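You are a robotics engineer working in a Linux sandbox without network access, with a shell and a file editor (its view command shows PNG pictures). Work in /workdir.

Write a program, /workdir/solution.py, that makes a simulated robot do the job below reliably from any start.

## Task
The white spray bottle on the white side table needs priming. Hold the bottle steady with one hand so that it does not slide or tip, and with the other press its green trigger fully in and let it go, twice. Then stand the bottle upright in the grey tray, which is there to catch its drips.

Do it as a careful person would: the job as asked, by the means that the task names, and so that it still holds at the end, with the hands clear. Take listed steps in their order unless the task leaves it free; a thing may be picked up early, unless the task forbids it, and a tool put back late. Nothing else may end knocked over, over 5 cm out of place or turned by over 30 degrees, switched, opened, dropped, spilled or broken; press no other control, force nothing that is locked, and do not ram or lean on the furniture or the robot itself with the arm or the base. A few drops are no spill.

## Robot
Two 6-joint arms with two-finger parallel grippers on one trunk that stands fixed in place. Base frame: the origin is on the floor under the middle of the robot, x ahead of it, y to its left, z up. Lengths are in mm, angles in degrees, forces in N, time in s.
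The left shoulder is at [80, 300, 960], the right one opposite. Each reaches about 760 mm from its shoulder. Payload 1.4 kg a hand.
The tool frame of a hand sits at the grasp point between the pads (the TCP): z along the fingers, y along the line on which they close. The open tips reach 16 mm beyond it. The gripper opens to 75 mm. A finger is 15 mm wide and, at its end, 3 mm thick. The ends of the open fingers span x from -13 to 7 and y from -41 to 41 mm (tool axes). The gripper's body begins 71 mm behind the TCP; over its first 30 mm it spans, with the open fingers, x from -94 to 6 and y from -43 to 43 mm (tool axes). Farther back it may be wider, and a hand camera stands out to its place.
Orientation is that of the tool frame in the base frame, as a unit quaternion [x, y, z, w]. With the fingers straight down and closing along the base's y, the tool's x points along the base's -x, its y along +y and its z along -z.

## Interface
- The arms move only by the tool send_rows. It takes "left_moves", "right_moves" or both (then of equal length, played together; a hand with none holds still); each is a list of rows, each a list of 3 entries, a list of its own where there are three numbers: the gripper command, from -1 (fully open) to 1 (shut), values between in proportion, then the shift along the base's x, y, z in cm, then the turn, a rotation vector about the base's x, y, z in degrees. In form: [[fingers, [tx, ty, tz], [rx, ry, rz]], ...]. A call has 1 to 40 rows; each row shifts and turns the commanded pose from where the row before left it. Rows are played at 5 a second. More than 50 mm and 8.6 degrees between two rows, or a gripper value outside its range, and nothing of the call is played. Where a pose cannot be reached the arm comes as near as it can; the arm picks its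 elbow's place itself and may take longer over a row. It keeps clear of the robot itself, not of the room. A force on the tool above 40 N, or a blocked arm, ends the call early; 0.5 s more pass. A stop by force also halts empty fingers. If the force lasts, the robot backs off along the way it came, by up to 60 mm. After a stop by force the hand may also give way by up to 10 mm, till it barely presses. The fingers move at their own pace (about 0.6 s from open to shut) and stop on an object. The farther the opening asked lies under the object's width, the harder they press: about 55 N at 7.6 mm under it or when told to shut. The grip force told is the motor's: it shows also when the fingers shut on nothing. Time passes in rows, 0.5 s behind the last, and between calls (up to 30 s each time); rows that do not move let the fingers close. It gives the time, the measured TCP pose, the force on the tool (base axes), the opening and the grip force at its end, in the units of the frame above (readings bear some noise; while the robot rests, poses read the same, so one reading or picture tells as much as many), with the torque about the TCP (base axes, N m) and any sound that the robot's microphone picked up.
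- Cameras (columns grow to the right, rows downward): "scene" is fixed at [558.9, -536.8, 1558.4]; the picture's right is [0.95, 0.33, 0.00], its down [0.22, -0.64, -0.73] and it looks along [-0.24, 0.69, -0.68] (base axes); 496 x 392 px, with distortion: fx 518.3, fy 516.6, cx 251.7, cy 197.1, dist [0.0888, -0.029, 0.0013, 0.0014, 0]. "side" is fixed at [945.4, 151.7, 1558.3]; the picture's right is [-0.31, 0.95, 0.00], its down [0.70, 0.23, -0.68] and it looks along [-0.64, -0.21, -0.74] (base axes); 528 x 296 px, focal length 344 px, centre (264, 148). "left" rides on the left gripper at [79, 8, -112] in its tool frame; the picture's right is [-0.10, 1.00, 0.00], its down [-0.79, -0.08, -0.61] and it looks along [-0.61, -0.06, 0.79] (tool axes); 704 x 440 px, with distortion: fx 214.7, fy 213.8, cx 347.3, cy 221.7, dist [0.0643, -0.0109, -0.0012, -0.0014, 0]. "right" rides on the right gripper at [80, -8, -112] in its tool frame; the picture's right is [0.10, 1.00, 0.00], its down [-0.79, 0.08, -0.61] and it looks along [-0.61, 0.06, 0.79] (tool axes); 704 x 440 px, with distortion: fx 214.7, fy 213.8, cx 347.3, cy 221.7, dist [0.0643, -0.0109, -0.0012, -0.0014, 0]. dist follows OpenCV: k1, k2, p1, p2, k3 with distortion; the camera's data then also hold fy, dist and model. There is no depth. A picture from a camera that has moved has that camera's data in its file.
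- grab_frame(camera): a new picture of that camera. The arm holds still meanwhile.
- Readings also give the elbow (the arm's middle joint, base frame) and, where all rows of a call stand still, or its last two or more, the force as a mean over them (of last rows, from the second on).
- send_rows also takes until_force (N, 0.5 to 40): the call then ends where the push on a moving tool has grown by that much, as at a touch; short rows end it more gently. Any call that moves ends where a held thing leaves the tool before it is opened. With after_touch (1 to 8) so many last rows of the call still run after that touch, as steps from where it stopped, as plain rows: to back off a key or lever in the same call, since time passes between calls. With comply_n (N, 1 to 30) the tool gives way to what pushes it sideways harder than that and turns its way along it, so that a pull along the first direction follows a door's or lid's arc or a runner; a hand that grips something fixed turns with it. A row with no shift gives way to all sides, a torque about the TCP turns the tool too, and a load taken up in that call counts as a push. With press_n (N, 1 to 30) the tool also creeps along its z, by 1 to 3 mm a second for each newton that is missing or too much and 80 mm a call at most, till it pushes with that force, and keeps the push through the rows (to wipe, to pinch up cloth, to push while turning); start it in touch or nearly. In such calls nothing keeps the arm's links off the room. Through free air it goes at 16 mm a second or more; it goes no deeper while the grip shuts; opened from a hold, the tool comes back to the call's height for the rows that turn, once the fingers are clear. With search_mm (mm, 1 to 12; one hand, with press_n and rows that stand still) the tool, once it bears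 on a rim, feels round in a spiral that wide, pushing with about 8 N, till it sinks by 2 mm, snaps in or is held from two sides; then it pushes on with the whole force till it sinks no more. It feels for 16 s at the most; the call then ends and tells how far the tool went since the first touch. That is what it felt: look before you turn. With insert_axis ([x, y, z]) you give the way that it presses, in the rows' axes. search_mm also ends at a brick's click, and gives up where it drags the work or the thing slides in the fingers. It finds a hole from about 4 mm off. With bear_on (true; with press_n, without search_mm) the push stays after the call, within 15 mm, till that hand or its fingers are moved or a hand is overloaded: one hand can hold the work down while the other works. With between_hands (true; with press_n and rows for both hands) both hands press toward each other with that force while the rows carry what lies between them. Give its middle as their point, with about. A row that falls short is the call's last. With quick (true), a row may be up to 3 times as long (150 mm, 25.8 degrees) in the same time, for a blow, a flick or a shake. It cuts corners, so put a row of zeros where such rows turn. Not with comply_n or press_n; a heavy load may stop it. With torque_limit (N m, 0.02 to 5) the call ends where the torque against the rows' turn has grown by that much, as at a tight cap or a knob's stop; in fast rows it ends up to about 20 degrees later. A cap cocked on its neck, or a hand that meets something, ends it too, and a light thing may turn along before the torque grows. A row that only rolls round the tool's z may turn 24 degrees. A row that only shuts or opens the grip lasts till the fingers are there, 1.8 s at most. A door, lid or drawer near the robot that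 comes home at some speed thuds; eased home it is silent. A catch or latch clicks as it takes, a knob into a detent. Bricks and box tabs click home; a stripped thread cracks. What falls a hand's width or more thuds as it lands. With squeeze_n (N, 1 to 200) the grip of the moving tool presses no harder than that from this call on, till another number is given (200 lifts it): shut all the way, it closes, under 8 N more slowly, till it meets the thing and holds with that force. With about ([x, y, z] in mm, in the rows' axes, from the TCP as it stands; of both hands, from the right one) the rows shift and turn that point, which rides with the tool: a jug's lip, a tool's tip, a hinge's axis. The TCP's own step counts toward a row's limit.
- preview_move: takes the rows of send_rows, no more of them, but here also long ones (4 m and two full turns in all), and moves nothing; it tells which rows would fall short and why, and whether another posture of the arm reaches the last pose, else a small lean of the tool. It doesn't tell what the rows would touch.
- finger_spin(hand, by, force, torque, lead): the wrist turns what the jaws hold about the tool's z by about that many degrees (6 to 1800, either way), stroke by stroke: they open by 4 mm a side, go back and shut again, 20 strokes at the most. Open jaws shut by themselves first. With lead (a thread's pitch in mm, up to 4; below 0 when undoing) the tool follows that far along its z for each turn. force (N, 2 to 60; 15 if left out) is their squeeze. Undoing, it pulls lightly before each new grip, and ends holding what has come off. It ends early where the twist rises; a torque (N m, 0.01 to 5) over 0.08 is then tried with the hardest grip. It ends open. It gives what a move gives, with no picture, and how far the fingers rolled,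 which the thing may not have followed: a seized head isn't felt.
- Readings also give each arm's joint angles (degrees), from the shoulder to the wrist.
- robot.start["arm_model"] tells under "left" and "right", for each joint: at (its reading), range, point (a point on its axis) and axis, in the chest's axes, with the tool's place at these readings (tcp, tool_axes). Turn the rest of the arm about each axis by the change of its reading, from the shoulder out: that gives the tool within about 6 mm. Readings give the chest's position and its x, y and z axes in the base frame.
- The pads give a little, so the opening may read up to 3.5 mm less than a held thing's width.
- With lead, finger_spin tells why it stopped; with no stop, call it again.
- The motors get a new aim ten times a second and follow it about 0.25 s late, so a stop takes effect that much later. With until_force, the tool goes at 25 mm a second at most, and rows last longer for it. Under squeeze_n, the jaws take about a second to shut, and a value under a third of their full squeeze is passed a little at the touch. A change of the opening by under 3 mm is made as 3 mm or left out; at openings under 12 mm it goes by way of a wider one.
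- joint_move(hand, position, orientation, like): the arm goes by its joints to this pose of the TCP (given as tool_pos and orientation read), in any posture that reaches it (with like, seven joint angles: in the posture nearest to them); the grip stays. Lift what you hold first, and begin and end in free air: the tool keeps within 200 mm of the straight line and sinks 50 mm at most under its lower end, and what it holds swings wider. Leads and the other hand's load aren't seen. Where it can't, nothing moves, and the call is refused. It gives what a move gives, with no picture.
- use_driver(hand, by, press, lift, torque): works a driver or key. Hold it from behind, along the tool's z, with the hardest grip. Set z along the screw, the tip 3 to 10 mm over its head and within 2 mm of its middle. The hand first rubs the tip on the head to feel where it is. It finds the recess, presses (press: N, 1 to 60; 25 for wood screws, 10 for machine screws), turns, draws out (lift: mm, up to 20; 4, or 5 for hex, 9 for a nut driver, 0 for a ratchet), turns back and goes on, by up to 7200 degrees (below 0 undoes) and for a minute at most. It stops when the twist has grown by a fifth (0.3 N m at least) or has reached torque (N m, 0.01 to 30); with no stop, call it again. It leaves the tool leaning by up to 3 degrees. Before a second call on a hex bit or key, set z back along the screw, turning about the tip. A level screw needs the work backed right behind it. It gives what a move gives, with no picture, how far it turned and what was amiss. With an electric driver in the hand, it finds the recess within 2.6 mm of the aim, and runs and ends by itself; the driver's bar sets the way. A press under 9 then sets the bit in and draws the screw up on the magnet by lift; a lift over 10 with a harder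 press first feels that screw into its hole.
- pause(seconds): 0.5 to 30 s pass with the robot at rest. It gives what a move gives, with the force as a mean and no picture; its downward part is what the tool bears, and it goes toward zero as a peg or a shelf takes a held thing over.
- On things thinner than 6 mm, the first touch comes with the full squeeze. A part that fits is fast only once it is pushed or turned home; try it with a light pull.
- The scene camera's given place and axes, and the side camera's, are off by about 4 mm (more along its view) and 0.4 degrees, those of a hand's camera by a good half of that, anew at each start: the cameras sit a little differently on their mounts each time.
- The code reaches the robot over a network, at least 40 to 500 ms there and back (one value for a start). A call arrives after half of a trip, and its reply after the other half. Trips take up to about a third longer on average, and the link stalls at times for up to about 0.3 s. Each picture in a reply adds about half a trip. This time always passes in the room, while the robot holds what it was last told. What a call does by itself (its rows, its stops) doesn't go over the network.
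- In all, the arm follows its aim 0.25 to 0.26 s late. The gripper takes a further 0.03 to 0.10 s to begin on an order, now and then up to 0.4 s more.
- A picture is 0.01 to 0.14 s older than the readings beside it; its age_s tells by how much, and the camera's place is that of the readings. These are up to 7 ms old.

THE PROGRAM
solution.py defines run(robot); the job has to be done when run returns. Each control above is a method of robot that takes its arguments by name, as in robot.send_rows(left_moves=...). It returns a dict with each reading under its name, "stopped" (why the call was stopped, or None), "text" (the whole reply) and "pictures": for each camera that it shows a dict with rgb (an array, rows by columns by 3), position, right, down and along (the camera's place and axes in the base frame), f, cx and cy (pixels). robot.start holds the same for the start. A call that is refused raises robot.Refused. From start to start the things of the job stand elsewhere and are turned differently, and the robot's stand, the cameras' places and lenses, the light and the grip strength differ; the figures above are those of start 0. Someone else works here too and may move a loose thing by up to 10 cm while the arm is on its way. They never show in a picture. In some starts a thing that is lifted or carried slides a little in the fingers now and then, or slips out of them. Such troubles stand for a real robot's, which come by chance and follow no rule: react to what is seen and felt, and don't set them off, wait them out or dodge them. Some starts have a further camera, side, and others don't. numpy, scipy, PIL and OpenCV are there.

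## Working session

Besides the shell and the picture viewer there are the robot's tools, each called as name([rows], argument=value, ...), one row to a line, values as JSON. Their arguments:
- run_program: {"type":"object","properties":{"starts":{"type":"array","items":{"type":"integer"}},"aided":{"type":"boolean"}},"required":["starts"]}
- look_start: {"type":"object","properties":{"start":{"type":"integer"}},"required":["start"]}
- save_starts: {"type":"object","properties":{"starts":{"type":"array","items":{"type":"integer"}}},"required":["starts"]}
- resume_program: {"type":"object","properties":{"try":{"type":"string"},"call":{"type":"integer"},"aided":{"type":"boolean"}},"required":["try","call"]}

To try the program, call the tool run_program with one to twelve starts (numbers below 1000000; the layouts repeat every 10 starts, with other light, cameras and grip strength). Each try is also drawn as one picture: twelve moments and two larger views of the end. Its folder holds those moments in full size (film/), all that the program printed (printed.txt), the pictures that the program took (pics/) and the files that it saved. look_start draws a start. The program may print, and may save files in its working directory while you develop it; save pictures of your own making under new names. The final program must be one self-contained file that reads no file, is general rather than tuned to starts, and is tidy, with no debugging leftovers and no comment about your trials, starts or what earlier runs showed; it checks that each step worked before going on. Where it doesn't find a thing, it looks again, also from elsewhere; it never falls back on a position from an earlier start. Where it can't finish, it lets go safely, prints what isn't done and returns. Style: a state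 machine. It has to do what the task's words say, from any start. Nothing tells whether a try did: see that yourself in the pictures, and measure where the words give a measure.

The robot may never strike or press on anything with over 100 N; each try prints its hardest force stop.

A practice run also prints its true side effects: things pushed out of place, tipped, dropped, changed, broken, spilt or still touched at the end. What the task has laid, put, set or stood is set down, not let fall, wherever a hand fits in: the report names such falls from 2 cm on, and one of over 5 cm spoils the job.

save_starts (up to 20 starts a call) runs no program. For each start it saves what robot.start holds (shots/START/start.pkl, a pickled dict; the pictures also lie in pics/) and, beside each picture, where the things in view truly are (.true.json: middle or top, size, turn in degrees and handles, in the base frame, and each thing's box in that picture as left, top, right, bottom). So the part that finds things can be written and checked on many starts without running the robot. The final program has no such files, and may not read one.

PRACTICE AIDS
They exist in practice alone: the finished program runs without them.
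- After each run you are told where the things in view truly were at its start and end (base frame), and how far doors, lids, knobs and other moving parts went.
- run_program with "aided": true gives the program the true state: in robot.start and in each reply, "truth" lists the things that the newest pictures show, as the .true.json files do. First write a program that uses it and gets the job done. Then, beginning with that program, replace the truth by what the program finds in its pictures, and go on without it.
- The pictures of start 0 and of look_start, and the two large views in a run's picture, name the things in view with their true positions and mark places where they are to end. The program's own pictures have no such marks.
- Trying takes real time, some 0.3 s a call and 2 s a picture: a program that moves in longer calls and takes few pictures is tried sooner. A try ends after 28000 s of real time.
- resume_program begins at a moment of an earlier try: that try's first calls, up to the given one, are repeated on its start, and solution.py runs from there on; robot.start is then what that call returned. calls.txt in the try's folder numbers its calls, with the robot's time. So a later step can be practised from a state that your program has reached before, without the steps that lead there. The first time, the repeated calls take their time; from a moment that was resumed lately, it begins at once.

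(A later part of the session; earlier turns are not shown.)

```bash
cd /workdir; cat src/d_vision.py src/e_find.py
```

```text
# ---------------------------------------------------------------- vision

FIXED_CAMERA_DOUBT = np.array([5.0, 5.0, 5.0, 0.4, 0.4, 0.4])
HAND_DOUBT = np.array([10.0, 10.0, 12.0, 3.0, 3.0, 3.0])
FITTED_DOUBT = np.array([2.0, 2.0, 2.0, 0.2, 0.2, 0.2])
STANDING = np.array([60.0, 60.0, 1.0, 0.1, 0.1, 25.0])  # freedom of a thing that stands
NEARLY_KNOWN = np.array([2.0, 2.0, 0.5, 0.1, 0.1, 1.0])
LOOSE = np.array([30.0, 30.0, 30.0, 8.0, 8.0, 12.0])    # freedom of a thing that is carried
PINNED = np.full(6, 0.01)


def sample(image, uv):
    """Interpolated image values at pixel places of any shape; 0 outside the picture."""
    uv = np.asarray(uv, np.float32)
    rows = uv.reshape(-1, uv.shape[-2], 2)
    values = np.concatenate([cv2.remap(image, rows[i:i + 30000], None, cv2.INTER_LINEAR)
                             for i in range(0, len(rows), 30000)])
    return values.reshape(uv.shape[:-1] + image.shape[2:])


def greenness(rgb):
    return (rgb[..., 1] - np.maximum(rgb[..., 0], rgb[..., 2])) / (rgb.sum(-1) + 30)


def paint(mask, uv, value):
    cv2.fillConvexPoly(mask, np.round(cv2.convexHull(uv.astype(np.float32)) * 16).astype(np.int32),
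                       value, shift=4)


def grown(mask, pixels):
    return cv2.dilate(mask, np.ones((2 * pixels + 1, 2 * pixels + 1), np.uint8))


class Thing:
    """A shape, where it is believed to be, and how freely a fit may move it."""

    def __init__(self, shape, T, doubt=STANDING):
        self.shape, self.T, self.doubt = shape, T, doubt


class View:
    """A picture. Its camera truly is at error @ read; a fit estimates that error."""

    def __init__(self, name, picture, readings):
        self.name, self.readings = name, readings
        self.image = cv2.GaussianBlur(picture["rgb"].astype(np.float32), (0, 0), 0.6)
        self.size = np.array(self.image.shape[1::-1])
        self.green = np.clip((greenness(self.image) - 0.015) / 0.1, 0, 1)
        self.light = self.image.mean(-1)
        self.focal = np.array([picture["f"], picture.get("fy", picture["f"])])
        self.centre = np.array([picture["cx"], picture["cy"]])
        self.dist = np.array(picture.get("dist", np.zeros(5)), float)
        axes = np.array([picture["right"], picture["down"], picture["along"]], float).T
        self.read = pose(Rotation.from_matrix(axes).as_matrix(), picture["position"])
        self.error = np.eye(4)
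        self.hidden = np.zeros(self.light.shape, np.uint8)
        self.pivot, self.doubt = self.read[:3, 3], FIXED_CAMERA_DOUBT
        if name in HANDS:
            self.tool = read_tool(readings, name)
            self.pivot, self.doubt = self.tool[:3, 3], HAND_DOUBT
            self.settle_on_fingers()

    @property
    def T(self):
        return self.error @ self.read

    def pixels(self, points):
        """Pixel places of points in the camera's frame."""
        z = np.maximum(points[..., 2], 5.0)
        x, y = points[..., 0] / z, points[..., 1] / z
        k1, k2, p1, p2, k3 = self.dist
        r2 = np.minimum(x * x + y * y, 4.5)
        gain = 1 + r2 * (k1 + r2 * (k2 + r2 * k3))
        return np.stack([x * gain + 2 * p1 * x * y + p2 * (r2 + 2 * x * x),
                         y * gain + 2 * p2 * x * y + p1 * (r2 + 2 * y * y)], -1) * self.focal + self.centre

    def project(self, points):
        return self.pixels(apply(inv(self.T), points))

    def settle_on_fingers(self):
        """Correct the hand camera's mount by where its own fingers show."""
        pieces = finger_pieces(self.readings[self.name + "_grip_width"])
        fingers = Thing(Shape([(p, DARK) for p in pieces], seen_above=-32), self.tool, PINNED)
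        doubt, self.doubt = self.doubt, np.array([1.5, 1.5, 1.5, 0.2, 0.2, 0.2])
        fit([self], [fingers], (5, 4, 3, 2))
        self.read, self.error, self.doubt = self.T, np.eye(4), doubt

    def hide_robot(self, point, tools):
        """Mark the pixels where an arm, its tool at the given pose, may cover point."""
        far = norm(point - self.T[:3, 3]) + 30
        for hand in HANDS:
            links = link_frames(hand, read_joints(self.readings, hand))[:3]
            pieces = finger_pieces(self.readings[hand + "_grip_width"])
            if hand == self.name:
                pieces = [apply(self.error @ self.tool, p) for p in pieces + PALM_PIECES[:2]]
            else:
                pieces = [apply(tools[hand], p) for p in pieces + PALM_PIECES]
                pieces += [apply(T, p) for T, group in zip(links, LINK_PIECES) for p in group]
            mask = np.zeros_like(self.hidden)
            for corners in pieces:
                seen = apply(inv(self.T), corners)
                if seen[:, 2].min() > 15 and (hand == self.name or norm(seen.mean(0)) < far):
                    paint(mask, self.pixels(seen), 1)
            self.hidden |= grown(mask, 2 if hand == self.name else 4)

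    def behind(self, *things):
        """A copy of this view in which these things hide what lies behind them."""
        view = copy.copy(self)
        for thing in things:
            mask = np.zeros_like(self.hidden)
            for corners, _ in thing.shape.pieces:
                paint(mask, self.project(apply(thing.T, corners)), 1)
            view.hidden = view.hidden | grown(mask, 4)
        return view

    def shows(self, uv):
        """Which of these pixel places lie in the picture, uncovered."""
        inside = ((uv > 4) & (uv < self.size - 5)).all(-1)
        u, v = np.moveaxis(np.clip(np.round(uv), 0, self.size - 1).astype(int), -1, 0)
        return inside & (self.hidden[v, u] == 0)


class Outline:
    """The visible edges of a thing in a view: base-frame points, pixel normals and kinds."""

    def __init__(self, view, thing, spacing=3.0):
        to_camera = inv(view.T) @ thing.T
        colours = np.zeros_like(view.hidden)
        edges = []
        for corners, colour in sorted(thing.shape.pieces,
                                      key=lambda p: -norm(apply(to_camera, p[0].mean(0)))):
            seen = apply(to_camera, corners)
            if seen[:, 2].min() > 10:
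                uv = view.pixels(seen)
                paint(colours, uv, colour)
                hull = corners[cv2.convexHull(uv.astype(np.float32), returnPoints=False)[:, 0]]
                edges.append(np.c_[hull, np.roll(hull, -1, 0), np.full(len(hull), colour)])
        eye = inv(to_camera)[:3, 3]
        for a, b, normal, away in thing.shape.prints:
            if normal @ (eye - a) > 0.3 * norm(eye - a):
                edges.append([np.r_[a, b, 0] if np.cross(b - a, away) @ normal > 0 else np.r_[b, a, 0]])
        edges = np.concatenate(edges + [np.zeros((1, 7))])
        steps = view.pixels(apply(to_camera, edges[:, 3:6])) - view.pixels(apply(to_camera, edges[:, :3]))
        lengths = np.clip(norm(steps, axis=1), 1e-6, 600)
        ends = np.cumsum(lengths)
        along = np.arange(spacing / 2, ends[-1], spacing)
        k = np.searchsorted(ends, along)
        t = ((ends[k] - along) / lengths[k])[:, None]
        local, kind = edges[k, :3] * t + edges[k, 3:6] * (1 - t), edges[k, 6]
        uv = view.pixels(apply(to_camera, local))
        normals = steps[k, ::-1] * [1, -1] / norm(steps[k], axis=1)[:, None]
        inner, outer = (colours[tuple(np.clip(np.round(uv + d * normals), 0, view.size - 1).astype(int).T[::-1])]
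                        for d in (-1.5, 2.0))
        keep = np.where(kind == 0, (inner == WHITE) & (outer == WHITE), (inner == kind) & (outer != kind))
        keep &= view.shows(uv) & (local[:, 2] > thing.shape.seen_above)
        self.view, self.local, self.uv = view, local[keep], uv[keep]
        self.points = apply(thing.T, self.local)
        self.normals = np.where((outer == GREEN)[:, None], -normals, normals)[keep]
        self.kind = np.where((kind == 0) | (outer == GREEN), GREEN, kind)[keep]

    def __len__(self):
        return len(self.kind)

    def evidence(self, uv, gap=2.0):
        """How much the picture looks like these edges, were they at uv: about 1 each if so."""
        view, inside, outside = self.view, uv - gap * self.normals, uv + gap * self.normals
        green_in, green_out = sample(view.green, inside), sample(view.green, outside)
        light_in, light_out = sample(view.light, inside), sample(view.light, outside)
        contrast = (light_out - light_in) / (np.maximum(light_in, light_out) + 10)
        white = np.clip(abs(contrast) / 0.2, 0, 1) * np.clip((light_in - 45) / 40, 0, 1) * (1 - green_out)
        dark = np.clip(contrast / 0.25, -1, 1)
        return np.select([self.kind == GREEN, self.kind == WHITE], [green_in - green_out, white], dark) \
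            * view.shows(uv)

    def score(self, motions, gap=2.0, white=0.3):
        """Summed evidence for each rigid motion of the thing."""
        if not len(self):
            return np.zeros(len(motions))
        M = inv(self.view.T) @ motions
        weights = np.where(self.kind == WHITE, white, 1.0)
        return np.concatenate([
            self.evidence(self.view.pixels(self.points @ part[:, :3, :3].transpose(0, 2, 1)
                                           + part[:, None, :3, 3]), gap) @ weights
            for part in np.array_split(M, len(M) * len(self) // 200000 + 1)])

    def only(self, which):
        part = copy.copy(self)
        for field in ("local", "uv", "points", "normals", "kind"):
            setattr(part, field, getattr(self, field)[which])
        return part

    def find(self, reach):
        """Per point: how far along its normal the matching edge lies (px), and a weight."""
        steps = np.arange(-reach - 1, reach + 1.1, 0.5)
        uv = self.uv + steps[:, None, None] * self.normals
        colours = sample(self.view.image, uv)
        slope = norm(colours[2:] - colours[:-2], axis=-1)
        peak = (slope[1:-1] >= slope[:-2]) & (slope[1:-1] >= slope[2:])
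        match = np.clip(self.evidence(uv[2:-2]) * 1.5, 0, 1) * np.clip(slope[1:-1] / 12, 0, 1) * peak
        best = np.argmax(match * slope[1:-1] ** 0.4 * np.exp(-0.5 * (steps[2:-2, None] / reach) ** 2), 0)
        each = np.arange(len(self))
        before, at, after = slope[best, each], slope[best + 1, each], slope[best + 2, each]
        fine = 0.25 * np.clip((after - before) / np.maximum(2 * at - before - after, 1e-3), -1, 1)
        return steps[best + 2] + fine, match[best, each] * np.where(self.kind == WHITE, 0.5, 1.0)


def departure(T, prior, pivot):
    """The twist about pivot that carries prior to T."""
    D = T @ inv(prior)
    return np.r_[apply(D, pivot) - pivot, rotvec(D[:3, :3])]


def fit(views, things, reaches, priors=None):
    """Move things and cameras, each within its doubt, till the outlines lie on the pictures' edges.

    A thing may hide those listed after it."""
    priors = priors or [thing.T for thing in things] + [view.error for view in views]
    stiffness = np.concatenate([item.doubt for item in things + views]) ** -2.0
    for reach in reaches:
        states = [thing.T for thing in things] + [view.error for view in views]
        pivots = [thing.T[:3, 3] for thing in things] + [view.pivot for view in views]
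        A = np.diag(stiffness)
        b = -stiffness * np.concatenate([departure(*x) for x in zip(states, priors, pivots)])
        for (i, thing), (j, view) in itertools.product(enumerate(things), enumerate(views, len(things))):
            outline = Outline(view.behind(*things[:i]), thing)
            if len(outline) < 4:
                continue
            offset, weight = outline.find(reach)
            weight = 0.5 * weight / (1 + (offset / (0.3 * reach)) ** 2)
            slopes = np.stack([((view.project(outline.points + 0.1 * axis) - outline.uv)
                                * outline.normals).sum(1) / 0.1 for axis in np.eye(3)], 1)
            J = np.zeros((len(outline), len(b)))
            for k, sign in ((i, 1), (j, -1)):
                J[:, 6 * k:6 * k + 6] = sign * np.c_[slopes, np.radians(np.cross(outline.points - pivots[k], slopes))]
            A += J.T @ (J * weight[:, None])
            b += J.T @ (weight * offset)
        moves = [twist(x, pivot) for x, pivot in zip(np.linalg.solve(A, b).reshape(-1, 6), pivots)]
        for thing, move in zip(things, moves):
            thing.T = move @ thing.T
        for view, move in zip(views, moves[len(things):]):
            view.error = move @ view.error


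# ---------------------------------------------------------------- finding things

COLLAR = np.array([0.0, 0.0, 225.0])
TABLE_X, TABLE_Y = np.arange(230.0, 900, 8), np.arange(-520.0, 520, 8)


def steps_to(limit, step):
    return step * np.arange(-round(limit / step), round(limit / step) + 1)


def align(view, thing, spread, thorough=True):
    """Move a camera by about spread mm at most, so that the thing's outline suits its picture.

    Returns the evidence for the thing."""
    anchor = apply(thing.T, COLLAR * (thing.shape is not tray_shape()))
    distance = norm(anchor - view.T[:3, 3])
    gap = max(1.5, 3 * view.focal[0] / distance)
    outline = Outline(view, thing, spacing=1.5 * gap)
    first = outline.only(outline.kind != WHITE)
    if len(first) < 6:
        return 0.0
    if thorough and np.sum(first.local[:, 2] > 190) > 20:
        first = outline.only(outline.local[:, 2] > 190)
    every = len(first) // 70 + 1
    along = (anchor - view.T[:3, 3]) / distance
    across = np.cross(along, UP) / norm(np.cross(along, UP))
    sideways = steps_to(spread, 1.3 * gap * distance / view.focal[0])
    shifts = box(sideways, sideways, steps_to(0.7 * spread * thorough, 0.08 * distance))
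    motions = np.tile(np.eye(4), (len(shifts), 1, 1))
    motions[:, :3, 3] = shifts @ [across, np.cross(along, across), along]
    scores = every * first.only(slice(0, None, every)).score(motions, gap)
    scores *= np.exp(-0.15 * (norm(shifts, axis=1) / spread) ** 2)
    if thorough:
        turns = np.array([twist(np.r_[0, 0, 0, turn], anchor)
                          for turn in box(steps_to(4.5, 1.5), steps_to(4.5, 1.5), [0])])
        motions = (motions[np.argsort(scores)[-8:], None] @ turns).reshape(-1, 4, 4)
        every = len(outline) // 200 + 1
        scores = every * outline.only(slice(0, None, every)).score(motions, gap)
    view.error = inv(motions[np.argmax(scores)]) @ view.error
    return scores.max()


def table_grid(height):
    return box(TABLE_X, TABLE_Y, [TABLE_TOP + height]).reshape(len(TABLE_X), len(TABLE_Y), 3)


def colour_votes(view, mask, heights):
    """For each place on the table: how near the mask is to where these heights above it show."""
    nearest = cv2.distanceTransform((~mask).astype(np.uint8), cv2.DIST_L2, 3)
    votes = 1.0
    for points in map(table_grid, heights):
        uv, distance = view.project(points), norm(points - view.T[:3, 3], axis=-1)
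        miss = sample(nearest, uv) * distance / view.focal[0] / (8 + np.radians(view.doubt[3]) * distance)
        votes = votes * np.where(view.shows(uv), 0.05 + 1 / (1 + miss ** 2), 0.25)
    return votes


def bottle_votes(view):
    return colour_votes(view, view.green > 0.5, (COLLAR[2] - 5, 60))


def stamp_votes(view):
    red, green, blue = np.moveaxis(view.image, -1, 0)
    return colour_votes(view, (red - blue > 0.13 * (red + blue) + 6) & (red > green), (15, 60))


def tray_votes(view):
    """For each place on the table: how much darker it is than the white top on most sides of it."""
    uv = view.project(table_grid(TRAY_HEIGHT / 2))
    seen = view.shows(uv).astype(np.float32)
    light = sample(view.light, uv) * seen
    light = np.clip(light / (np.percentile(light, 90) + 1), 0, 1)
    share = cv2.blur(seen, (11, 11))
    middle = cv2.blur(light, (11, 11)) / np.maximum(share, 0.1)
    padded = np.pad(np.where(seen, light, 0.7), 13)
    ring = np.round(oval(0, 12.5, 12.5, count=16)[:, :2]).astype(int)
    around = np.sort([np.roll(padded, step, (0, 1))[13:-13, 13:-13] for step in ring], 0)[3]
    return np.clip(around - middle, 0, 0.3) * share ** 2


def best_places(votes, count):
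    """The peaks of a vote over the table, the highest first."""
    votes = cv2.GaussianBlur(votes, (0, 0), 1)
    places = []
    for _ in range(count):
        i, j = np.unravel_index(np.argmax(votes), votes.shape)
        places.append(np.array([TABLE_X[i], TABLE_Y[j], TABLE_TOP]))
        votes[np.hypot(TABLE_X[:, None] - TABLE_X[i], TABLE_Y - TABLE_Y[j]) < 70] = 0
    return places


def agreement(view, thing):
    """How many points of the outline the picture confirms, and how many there are."""
    outline = Outline(view, thing)
    if len(outline) < 4:
        return np.zeros(2)
    offset, weight = outline.find(2.5)
    worth = np.where(outline.kind == WHITE, 0.25, 1.0)
    return np.array([worth @ ((abs(offset) < 1.3) & (weight > 0.2)), worth.sum()])


def merit(counts, shape):
    return counts[0] - 0.75 * shape.share * counts[1]


def convincing(counts, shape):
    return counts[0] >= max(10, shape.share * counts[1])


def names(views):
    return [view.name for view in views]


def updated(views, fitted, doubt=None):
    """Copies of the views, with the camera errors of those that have been fitted."""
    views = [copy.copy(view) for view in views]
    for view, source in itertools.product(views, fitted):
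        if view.name == source.name:
            view.error, view.doubt = source.error, view.doubt if doubt is None else doubt
    return views


def lock_on(view, thing, spreads):
    """A copy of the view, its camera moved to where the picture suits the thing best."""
    trials = []
    for spread in spreads:
        trial, pinned = copy.copy(view), Thing(thing.shape, thing.T, PINNED)
        if spread:
            align(trial, pinned, spread)
        trial.doubt = np.maximum(view.doubt, [spread] * 3 + [spread / 12] * 3)
        fit([trial], [pinned], (6, 4, 3, 2.5), [thing.T, view.error])
        trial.doubt = view.doubt
        trials.append((agreement(trial, thing), trial))
    return max(trials, key=lambda trial: merit(trial[0], thing.shape))


def locate(views, thing, spreads):
    """Correct a thing's pose by the views that show it near there. Returns those views."""
    locks = [(view, *lock_on(view, thing, spreads)) for view in views]
    locks = [(view, locked) for view, counts, locked in locks if convincing(counts, thing.shape)]
    kept = [locked for _, locked in locks]
    if kept:
        fit(kept, [thing], (5, 4, 3, 2.5, 2.5), [thing.T] + [view.error for view, _ in locks])
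    return kept


def search(views, shape, places, yaws):
    """Seek a standing thing near these places. Returns it and the views that show it, or None."""
    best, found = 0.0, None
    for place in places:
        scores = np.array([sum(align(copy.copy(view), Thing(shape, pose(rz(yaw), place)), 48, False)
                               for view in views) for yaw in yaws])
        peaks = np.flatnonzero((scores >= np.roll(scores, 1)) & (scores >= np.roll(scores, -1)))
        for k in sorted(peaks, key=lambda k: -scores[k])[:3]:
            thing = Thing(shape, pose(rz(yaws[k]), place))
            if not locate(views, thing, [48]):
                continue
            kept = locate(views, thing, [0, 32])
            unconfirmed = [view for view in views if view.name not in names(kept)]
            counts = sum(agreement(view, thing) for view in kept + unconfirmed)
            if kept and counts[0] > 35 and merit(counts, shape) > best:
                best, found = merit(counts, shape), (thing, kept)
        if found and len(found[1]) > len(views) / 2 and best > 50:
            break
    return found


def find_bottle(views):
    places = best_places(sum(map(bottle_votes, views)), 4)
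    return search(views, bottle_shape(), places, np.arange(0, 360, 20))


def find_tray(views):
    places = best_places(sum(map(tray_votes, views)), 4)
    return search(views, tray_shape(), places, np.arange(0, 180, 12))


def find_stamp(views):
    votes = sum(map(stamp_votes, views))
    return best_places(votes, 1)[0] if votes.max() > 0.45 * len(views) else None


def trigger_angle(view, bottle):
    """How far the picture shows the trigger pressed, or None where it doesn't show it well."""
    angles = np.arange(0, TRIGGER_TRAVEL + 1, 2.0)
    scores = []
    for angle in angles:
        outline = Outline(view, Thing(bottle_shape(angle), bottle.T), spacing=1.5)
        trigger = outline.only((outline.local[:, 0] > 20) & (abs(outline.local[:, 2] - 215) < 20))
        scores.append(trigger.evidence(trigger.uv[None], 1.5).sum() / max(len(trigger), 25) if len(trigger) else 0)
    return angles[np.argmax(scores)] if max(scores) > 0.3 else None
```

```bash
cd /workdir; cat src/f_rig.py src/g_plan.py
```

```text
# ---------------------------------------------------------------- moving

JOINT_STIFFNESS = np.array([80.0, 80.0, 80.0, 10.0, 10.0, 10.0])  # N m / rad
BOTTLE_WEIGHT = 7.3
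BOTTLE_MASS_CENTRE = np.array([0.0, 0.0, 85.0])


class Setback(Exception):
    """A step didn't work."""


def between(A, B, mm, degrees=None):
    """Poses on the straight way from A to B, both included, at most so far apart."""
    shift, turn = B[:3, 3] - A[:3, 3], rotvec(B[:3, :3] @ A[:3, :3].T)
    count = int(max(norm(shift) / mm, norm(turn) / (degrees or min(7.0, mm / 3)))) + 1
    return [pose(rot(turn * t) @ A[:3, :3], A[:3, 3] + shift * t) for t in np.linspace(0, 1, count + 1)]


def refined(poses, mm, degrees=None):
    return poses[:1] + [T for A, B in zip(poses, poses[1:]) for T in between(A, B, mm, degrees)[1:]]


def within(A, B, mm, degrees):
    return norm(A[:3, 3] - B[:3, 3]) < mm and norm(rotvec(A[:3, :3] @ B[:3, :3].T)) < degrees


def backed(T, by):
    return T @ pose(p=(0, 0, -by))


def laden(hand, T, centre):
    """The pose to command so that the soft arm rests at T with the bottle's weight at centre (tool frame)."""
    q = joints_for(hand, T)
    if q is None:
        return T
    heights = np.array([apply(link_frames(hand, q + 0.1 * nudge)[3], centre)[2]
                        for nudge in np.r_[np.zeros((1, 6)), np.eye(6)]])
    levers = (heights[1:] - heights[0]) / np.radians(0.1) / 1000
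    return link_frames(hand, q + np.degrees(BOTTLE_WEIGHT * levers / JOINT_STIFFNESS))[3]


class Rig:
    """The robot, with what is known of where its hands and cameras truly are."""

    def __init__(self, robot):
        self.robot, self.readings = robot, robot.start
        self.fixed_cameras = {name: np.array(picture["position"])
                              for name, picture in robot.start["pictures"].items() if name not in HANDS}
        self.camera_error = {}
        self.offset = {hand: np.eye(4) for hand in HANDS}  # the true tool in the read tool's frame
        self.opening = dict.fromkeys(HANDS, FULL_OPENING)
        self.command = {}  # of a hand that bears the bottle

    def read(self, hand):
        return read_tool(self.readings, hand)

    def tool(self, hand):
        return self.read(hand) @ self.offset[hand]

    def width(self, hand):
        return self.readings[hand + "_grip_width"]

    def squeeze(self, hand):
        return self.readings[hand + "_finger_force"]

    def skin(self, hand):
        q = joints_for(hand, self.tool(hand))
        return arm_skin(hand, read_joints(self.readings, hand) if q is None else q, self.width(hand))

    def take(self, hand, readings):
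        self.readings = readings
        if readings["stopped"]:
            raise Setback(f"the {hand} arm stopped ({readings['stopped']})")

    def send(self, hand, poses, rest=0):
        """Move an unladen hand by the steps between these poses."""
        poses = refined(poses, 45, 8)
        fingers = 1 - 2 * self.opening[hand] / FULL_OPENING
        rows = [[fingers, ((B[:3, 3] - A[:3, 3]) / 10).tolist(), rotvec(B[:3, :3] @ A[:3, :3].T).tolist()]
                for A, B in zip(poses, poses[1:])] + [[fingers, [0, 0, 0], [0, 0, 0]]] * rest
        for i in range(0, len(rows), 40):
            self.take(hand, self.robot.send_rows(**{hand + "_moves": rows[i:i + 40]}))

    def follow(self, hand, path):
        """Lead an unladen hand from where it is along true poses."""
        self.send(hand, [self.read(hand)] + [T @ inv(self.offset[hand]) for T in path[1:]])

    def line(self, hand, T, mm):
        self.follow(hand, between(self.tool(hand), T, mm))

    def settle(self, hand, T, mm):
        """Go straight to T, and make up for what the soft arm falls short by."""
        for _ in range(4):
            if not within(self.tool(hand), T, 2.0, 2.0):
                self.line(hand, T, mm)

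    def grip(self, hand, opening):
        self.opening[hand] = opening
        self.send(hand, [self.read(hand)], rest=5)

    # Under the bottle's weight the arm hangs so far below its command that rows count it as
    # blocked. So a laden hand goes by short joint moves, each checked against the expected sag.

    def hop(self, hand, command, expected):
        self.command[hand] = command
        self.take(hand, self.robot.joint_move(hand=hand, position=command[:3, 3].tolist(),
                                              orientation=Rotation.from_matrix(command[:3, :3]).as_quat().tolist(),
                                              like=self.readings[hand + "_joint angles"]))
        if not within(self.read(hand), expected, 50, 12):
            raise Setback(f"the {hand} arm is held back")

    def bear(self, hand, centre):
        """Take up the bottle's weight, which acts at centre; with None, hand it over to what it stands on."""
        T = self.read(hand)
        for command in between(self.command.get(hand, T), T if centre is None else laden(hand, T, centre), 18)[1:]:
            self.hop(hand, command, T)
        if centre is None:
            del self.command[hand]

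    def convey(self, hand, path, centre):
        """Lead a laden hand from where it is along true poses."""
        trim = inv(laden(hand, self.read(hand), centre)) @ self.command[hand]
        for T in path[1:]:
            T = T @ inv(self.offset[hand])
            self.hop(hand, laden(hand, T, centre) @ trim, T)

    def look(self, cameras, point):
        views = []
        for name in cameras:
            view = View(name, self.robot.grab_frame(camera=name)["pictures"][name], self.readings)
            if name in HANDS:
                view.error = self.tool(name) @ inv(view.tool)
            elif name in self.camera_error:
                view.error, view.doubt = self.camera_error[name], FITTED_DOUBT
            view.hide_robot(point, {hand: self.tool(hand) for hand in HANDS})
            views.append(view)
        return views

    def learn(self, views):
        """Take from fitted views how far the hands and cameras are off their readings."""
        for view in views:
            if view.name in HANDS:
                self.offset[view.name] = inv(view.tool) @ view.error @ view.tool
            else:
                self.camera_error[view.name] = view.error
# ---------------------------------------------------------------- planning

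LOOKOUTS = [{"left": pose(aim(-40, 42), (340, 230, 1160)), "right": pose(aim(35, 36), (330, -290, 1150))},
            {"left": pose(aim(-55, 58), (350, 320, 1210)), "right": pose(aim(55, 55), (350, -330, 1210))},
            {"left": pose(aim(-20, 55), (330, 170, 1230)), "right": pose(aim(15, 55), (330, -170, 1230))}]
CARRY_HEIGHT = 42.0
WORK_HALF_WIDTH = 430.0  # farther to the side, the arms stay high
STAMP_SKIN = skin([rod(50, 0, 85, 12)], 12.0)


class Grasp:
    """A tool pose in the bottle's frame, with the fingers' opening and the width that they close on."""

    def __init__(self, azimuth, pitch, target, short, opening, width=30, best_ease=9.0):
        self.T = pose(aim(azimuth, pitch), np.array(target, float) - short * rz(azimuth)[:, 0])
        self.opening, self.width, self.best_ease = opening, width, best_ease

    def ease(self):
        """By how much the open hand may be off on its way in without touching the bottle."""
        points = np.concatenate([apply(backed(self.T, by), hand_skin(self.opening)) for by in (0, 2, 12, 24)])
        return min(bottle_shape().tree.query(points, distance_upper_bound=10)[0].min() - 0.5, self.best_ease)


SIDES = (1, -1)
# On the body from behind, or on the head from either end.
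HOLDS = ([Grasp(0, pitch, (0, 0, 117 - 2 * pitch), 22, 75, 56) for pitch in (15, 20, 25, 30)]
         + [Grasp(azimuth, pitch, (10, 0, 260), 0, 66, 23, 5.0) for azimuth in (0, 180) for pitch in (20, 30, 45)])
# From the side, one finger before the trigger and the other behind the collar.
TRIGGER_PINCHES = [Grasp(side * azimuth, pitch, (14.5, 0, 196), short + 0.4 * pitch, 75) for side in SIDES
                   for azimuth, short in ((80, 4), (90, 0), (100, -2), (110, -1)) for pitch in (0, 7, 14, 20)]
# On the neck, clear of the trigger: from the side, from behind or from the front.
NECK_GRASPS = ([Grasp(side * azimuth, pitch, (0, 0, 190), 6, opening, best_ease=6.5) for side in SIDES
                for azimuth, opening in ((70, 52), (80, 52), (90, 50), (100, 46)) for pitch in (0, 10, 20)]
               + [Grasp(0, pitch, (0, 0, 202), 2, 66) for pitch in (0, 10, 20, 30)]
               + [Grasp(180, pitch, (0, 0, 204), 4 + 0.4 * pitch, 66, best_ease=7.0) for pitch in (0, 8)])


def standoff(hand, T):
    """A pose from which to look before going in to T, and the joints' room on that way."""
    low = T[2, 3] < TABLE_TOP + 150
    options = [shifted(backed(T, back), (up + 25 * low) * UP) for back, up in ((135, 20), (110, 50), (85, 85))]
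    rooms = [joint_room(hand, option) for option in options]
    k = np.argmax(np.minimum(rooms, 10))
    return options[k], min(rooms[k] + 4, joint_room(hand, T, backed(T, 75)))


def worth(grasp, room):
    """How good a way of taking the bottle is; above 0 where it can be done."""
    if room <= 6 or grasp.ease < 2.5:
        return 0.0
    return min(grasp.ease, 7, (room - 6) / 2.5) + 0.1 * grasp.ease + min(room, 30) / 30


class Obstacles:
    """The table top and the surfaces of what an arm has to keep clear of."""

    def __init__(self, *skins):
        self.tree = cKDTree(np.concatenate(skins))

    def clearance(self, points):
        heights = points[:, 2] - TABLE_TOP - 110 * (abs(points[:, 1]) > WORK_HALF_WIDTH)
        return min(self.tree.query(points, distance_upper_bound=60)[0].min(), heights.min(), 60)

    def of_arm(self, hand, T, opening):
        q = joints_for(hand, T)
        return -1.0 if q is None else self.clearance(arm_skin(hand, q, opening))

    def admit(self, hand, T, opening):
        """Whether a hand has room to go in to T and out again."""
        return all(self.of_arm(hand, stage, opening) > 10 for stage in (T, backed(T, 40), backed(T, 75))) \
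            and self.of_arm(hand, standoff(hand, T)[0], opening) > 25


def joint_line(hand, q0, q1, mm):
    """Joint angles on the straight way between two postures, the hand about so far apart."""
    count = int(np.abs(q1 - q0) @ np.radians([450, 450, 400, 250, 200, 120]) / mm) + 1
    return list(np.linspace(q0, q1, count + 1))


def route(hand, start, goal, opening, obstacles):
    """Tool poses on a free way between two poses, or None."""
    def clearance(q):
        return obstacles.clearance(arm_skin(hand, q, opening))

    def free(qa, qb):
        line = joint_line(hand, qa, qb, 45)
        return all(clearance(line[k]) >= margin for k in rng.permutation(len(line)))

    q0, q1, rng = joints_for(hand, start), joints_for(hand, goal), np.random.default_rng(0)
    if q0 is None or q1 is None:
        return None
    margin = min(40, clearance(q0) - 3, clearance(q1) - 3)
    detours = rng.normal(0, [12, 20, 20, 20, 20, 15], (150, 6))
    for detour in [np.zeros(6)] + sorted(detours, key=norm):
        via = np.clip((q0 + q1) / 2 + detour, JOINT_LOW + 5, JOINT_HIGH - 5)
        if clearance(via) >= margin and free(q0, via) and free(via, q1):
            return [link_frames(hand, q)[3]
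                    for q in joint_line(hand, q0, via, 40) + joint_line(hand, via, q1, 40)[1:]]
    return None


@functools.cache
def gap_between(hold, pinch):
    return cKDTree(apply(hold.T, hand_skin(hold.width))).query(
        apply(pinch.T, hand_skin(75)), distance_upper_bound=30)[0].min()


def priming_ways(B):
    """(worth, holder, hold, pinch) for a bottle standing at B, the best first."""
    def rated(hand, grasps):
        worths = [worth(grasp, standoff(hand, B @ grasp.T)[1]) for grasp in grasps]
        return [(value, grasp) for value, grasp in zip(worths, grasps) if value > 0]

    ways = [(min(a, b, gap_between(hold, pinch) - 8) + 0.3 * (a + b), holder, hold, pinch) for holder in HANDS
            for (a, hold), (b, pinch) in itertools.product(rated(holder, HOLDS),
                                                           rated(other(holder), TRIGGER_PINCHES))
            if gap_between(hold, pinch) > 10]
    return sorted(ways, key=lambda way: -way[0])


CARRIERS = list(itertools.product(HANDS, NECK_GRASPS))


def carrying_worth(hand, grasp, B):
    """How well this hand can lift the bottle from B or set it down there."""
    T = B @ grasp.T
    if not worth(grasp, joint_room(hand, T)):
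        return 0.0
    lifted = laden(hand, shifted(T, CARRY_HEIGHT * UP), apply(inv(grasp.T), BOTTLE_MASS_CENTRE))
    return worth(grasp, min(standoff(hand, T)[1], joint_room(hand, lifted) + 2))


def carrying_worths(poses):
    return np.array([[carrying_worth(hand, grasp, B) for hand, grasp in CARRIERS] for B in poses])


def tray_poses(tray):
    """Ways to stand the bottle in the tray, and what each loses for being askew."""
    turns = [(half + askew, abs(askew) / 10) for half in (0, 180) for askew in (0, 8, -8, 16, -16)]
    return [tray @ pose(rz(turn), TRAY_FLOOR * UP) for turn, _ in turns], np.array([loss for _, loss in turns])


def first_moves(B, stops, goals, losses):
    """(carrier, grasp, where to set down) for getting from B to a goal, the best first.

    Where no grasp does for the whole way, it leads over one or two of the stops."""
    here, there = carrying_worths([B]), carrying_worths(goals) - losses[:, None]
    places, values = list(goals), np.minimum(here, there)
    if values.max() < 3:
        at_stops = carrying_worths(stops)
        onward = np.minimum(at_stops, there.max(0)).max(1)
        hops = np.minimum(at_stops[:, None], at_stops).max(2)
        onward = np.maximum(onward, 0.4 * np.minimum(hops, onward).max(1))
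        effort = np.array([1 / (1 + norm(departure(stop, B, B[:3, 3]) / np.repeat([1000, 600], 3))) for stop in stops])
        places += stops
        values = np.r_[values, 0.45 * np.minimum(np.minimum(here, at_stops), onward[:, None]) * effort[:, None]]
    order = np.argsort(-values, axis=None)[:200]
    return [(*CARRIERS[k], places[i]) for i, k in zip(*np.unravel_index(order, values.shape)) if values[i, k] > 0]


def upright(B, height):
    """The bottle's pose, set upright about its collar and brought to this height above the table."""
    return pose(rz(yaw_of(B)), (*apply(B, COLLAR)[:2], TABLE_TOP + height))


def carry_path(hand, in_hand, start, goal):
    """Poses of the upright bottle from above start to above goal, or None where the arm can't follow."""
    ends = [joints_for(hand, upright(B, CARRY_HEIGHT) @ inv(in_hand)) for B in (start, goal)]
    if any(q is None for q in ends):
        return None
    path = [upright(link_frames(hand, q)[3] @ in_hand, CARRY_HEIGHT) for q in joint_line(hand, *ends, 25)]
    centre = apply(in_hand, BOTTLE_MASS_CENTRE)
    return path if joint_room(hand, *[laden(hand, B @ inv(in_hand), centre) for B in path]) > 0 else None


def vantages(hand, point, in_the_way, other_eye):
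    """Poses from which a hand's camera sees what stands at point well, the best first."""
    target, options = point + 100 * UP, []
    other_sight = (target - other_eye) / norm(target - other_eye)
    for azimuth, pitch, distance in itertools.product(range(-90, 91, 15), (38, 50, 62), (330, 400, 480)):
        sight = aim(azimuth, pitch - 11)[:, 2]
        eye = target - distance * sight
        T = pose(aim(azimuth, pitch), eye) @ pose(p=(-80, 0, 112))
        if joint_room(hand, T) > 8:
            rays = np.concatenate([np.linspace(eye, point + height * UP, 12) for height in (20, 120)])
            unblocked = min(in_the_way.query(rays)[0].min(), 70)
            options.append((unblocked - distance / 8 - abs(pitch - 48) / 2 - 80 * max(sight @ other_sight - 0.6, 0), T))
    return [T for _, T in sorted(options, key=lambda option: -option[0])]
```

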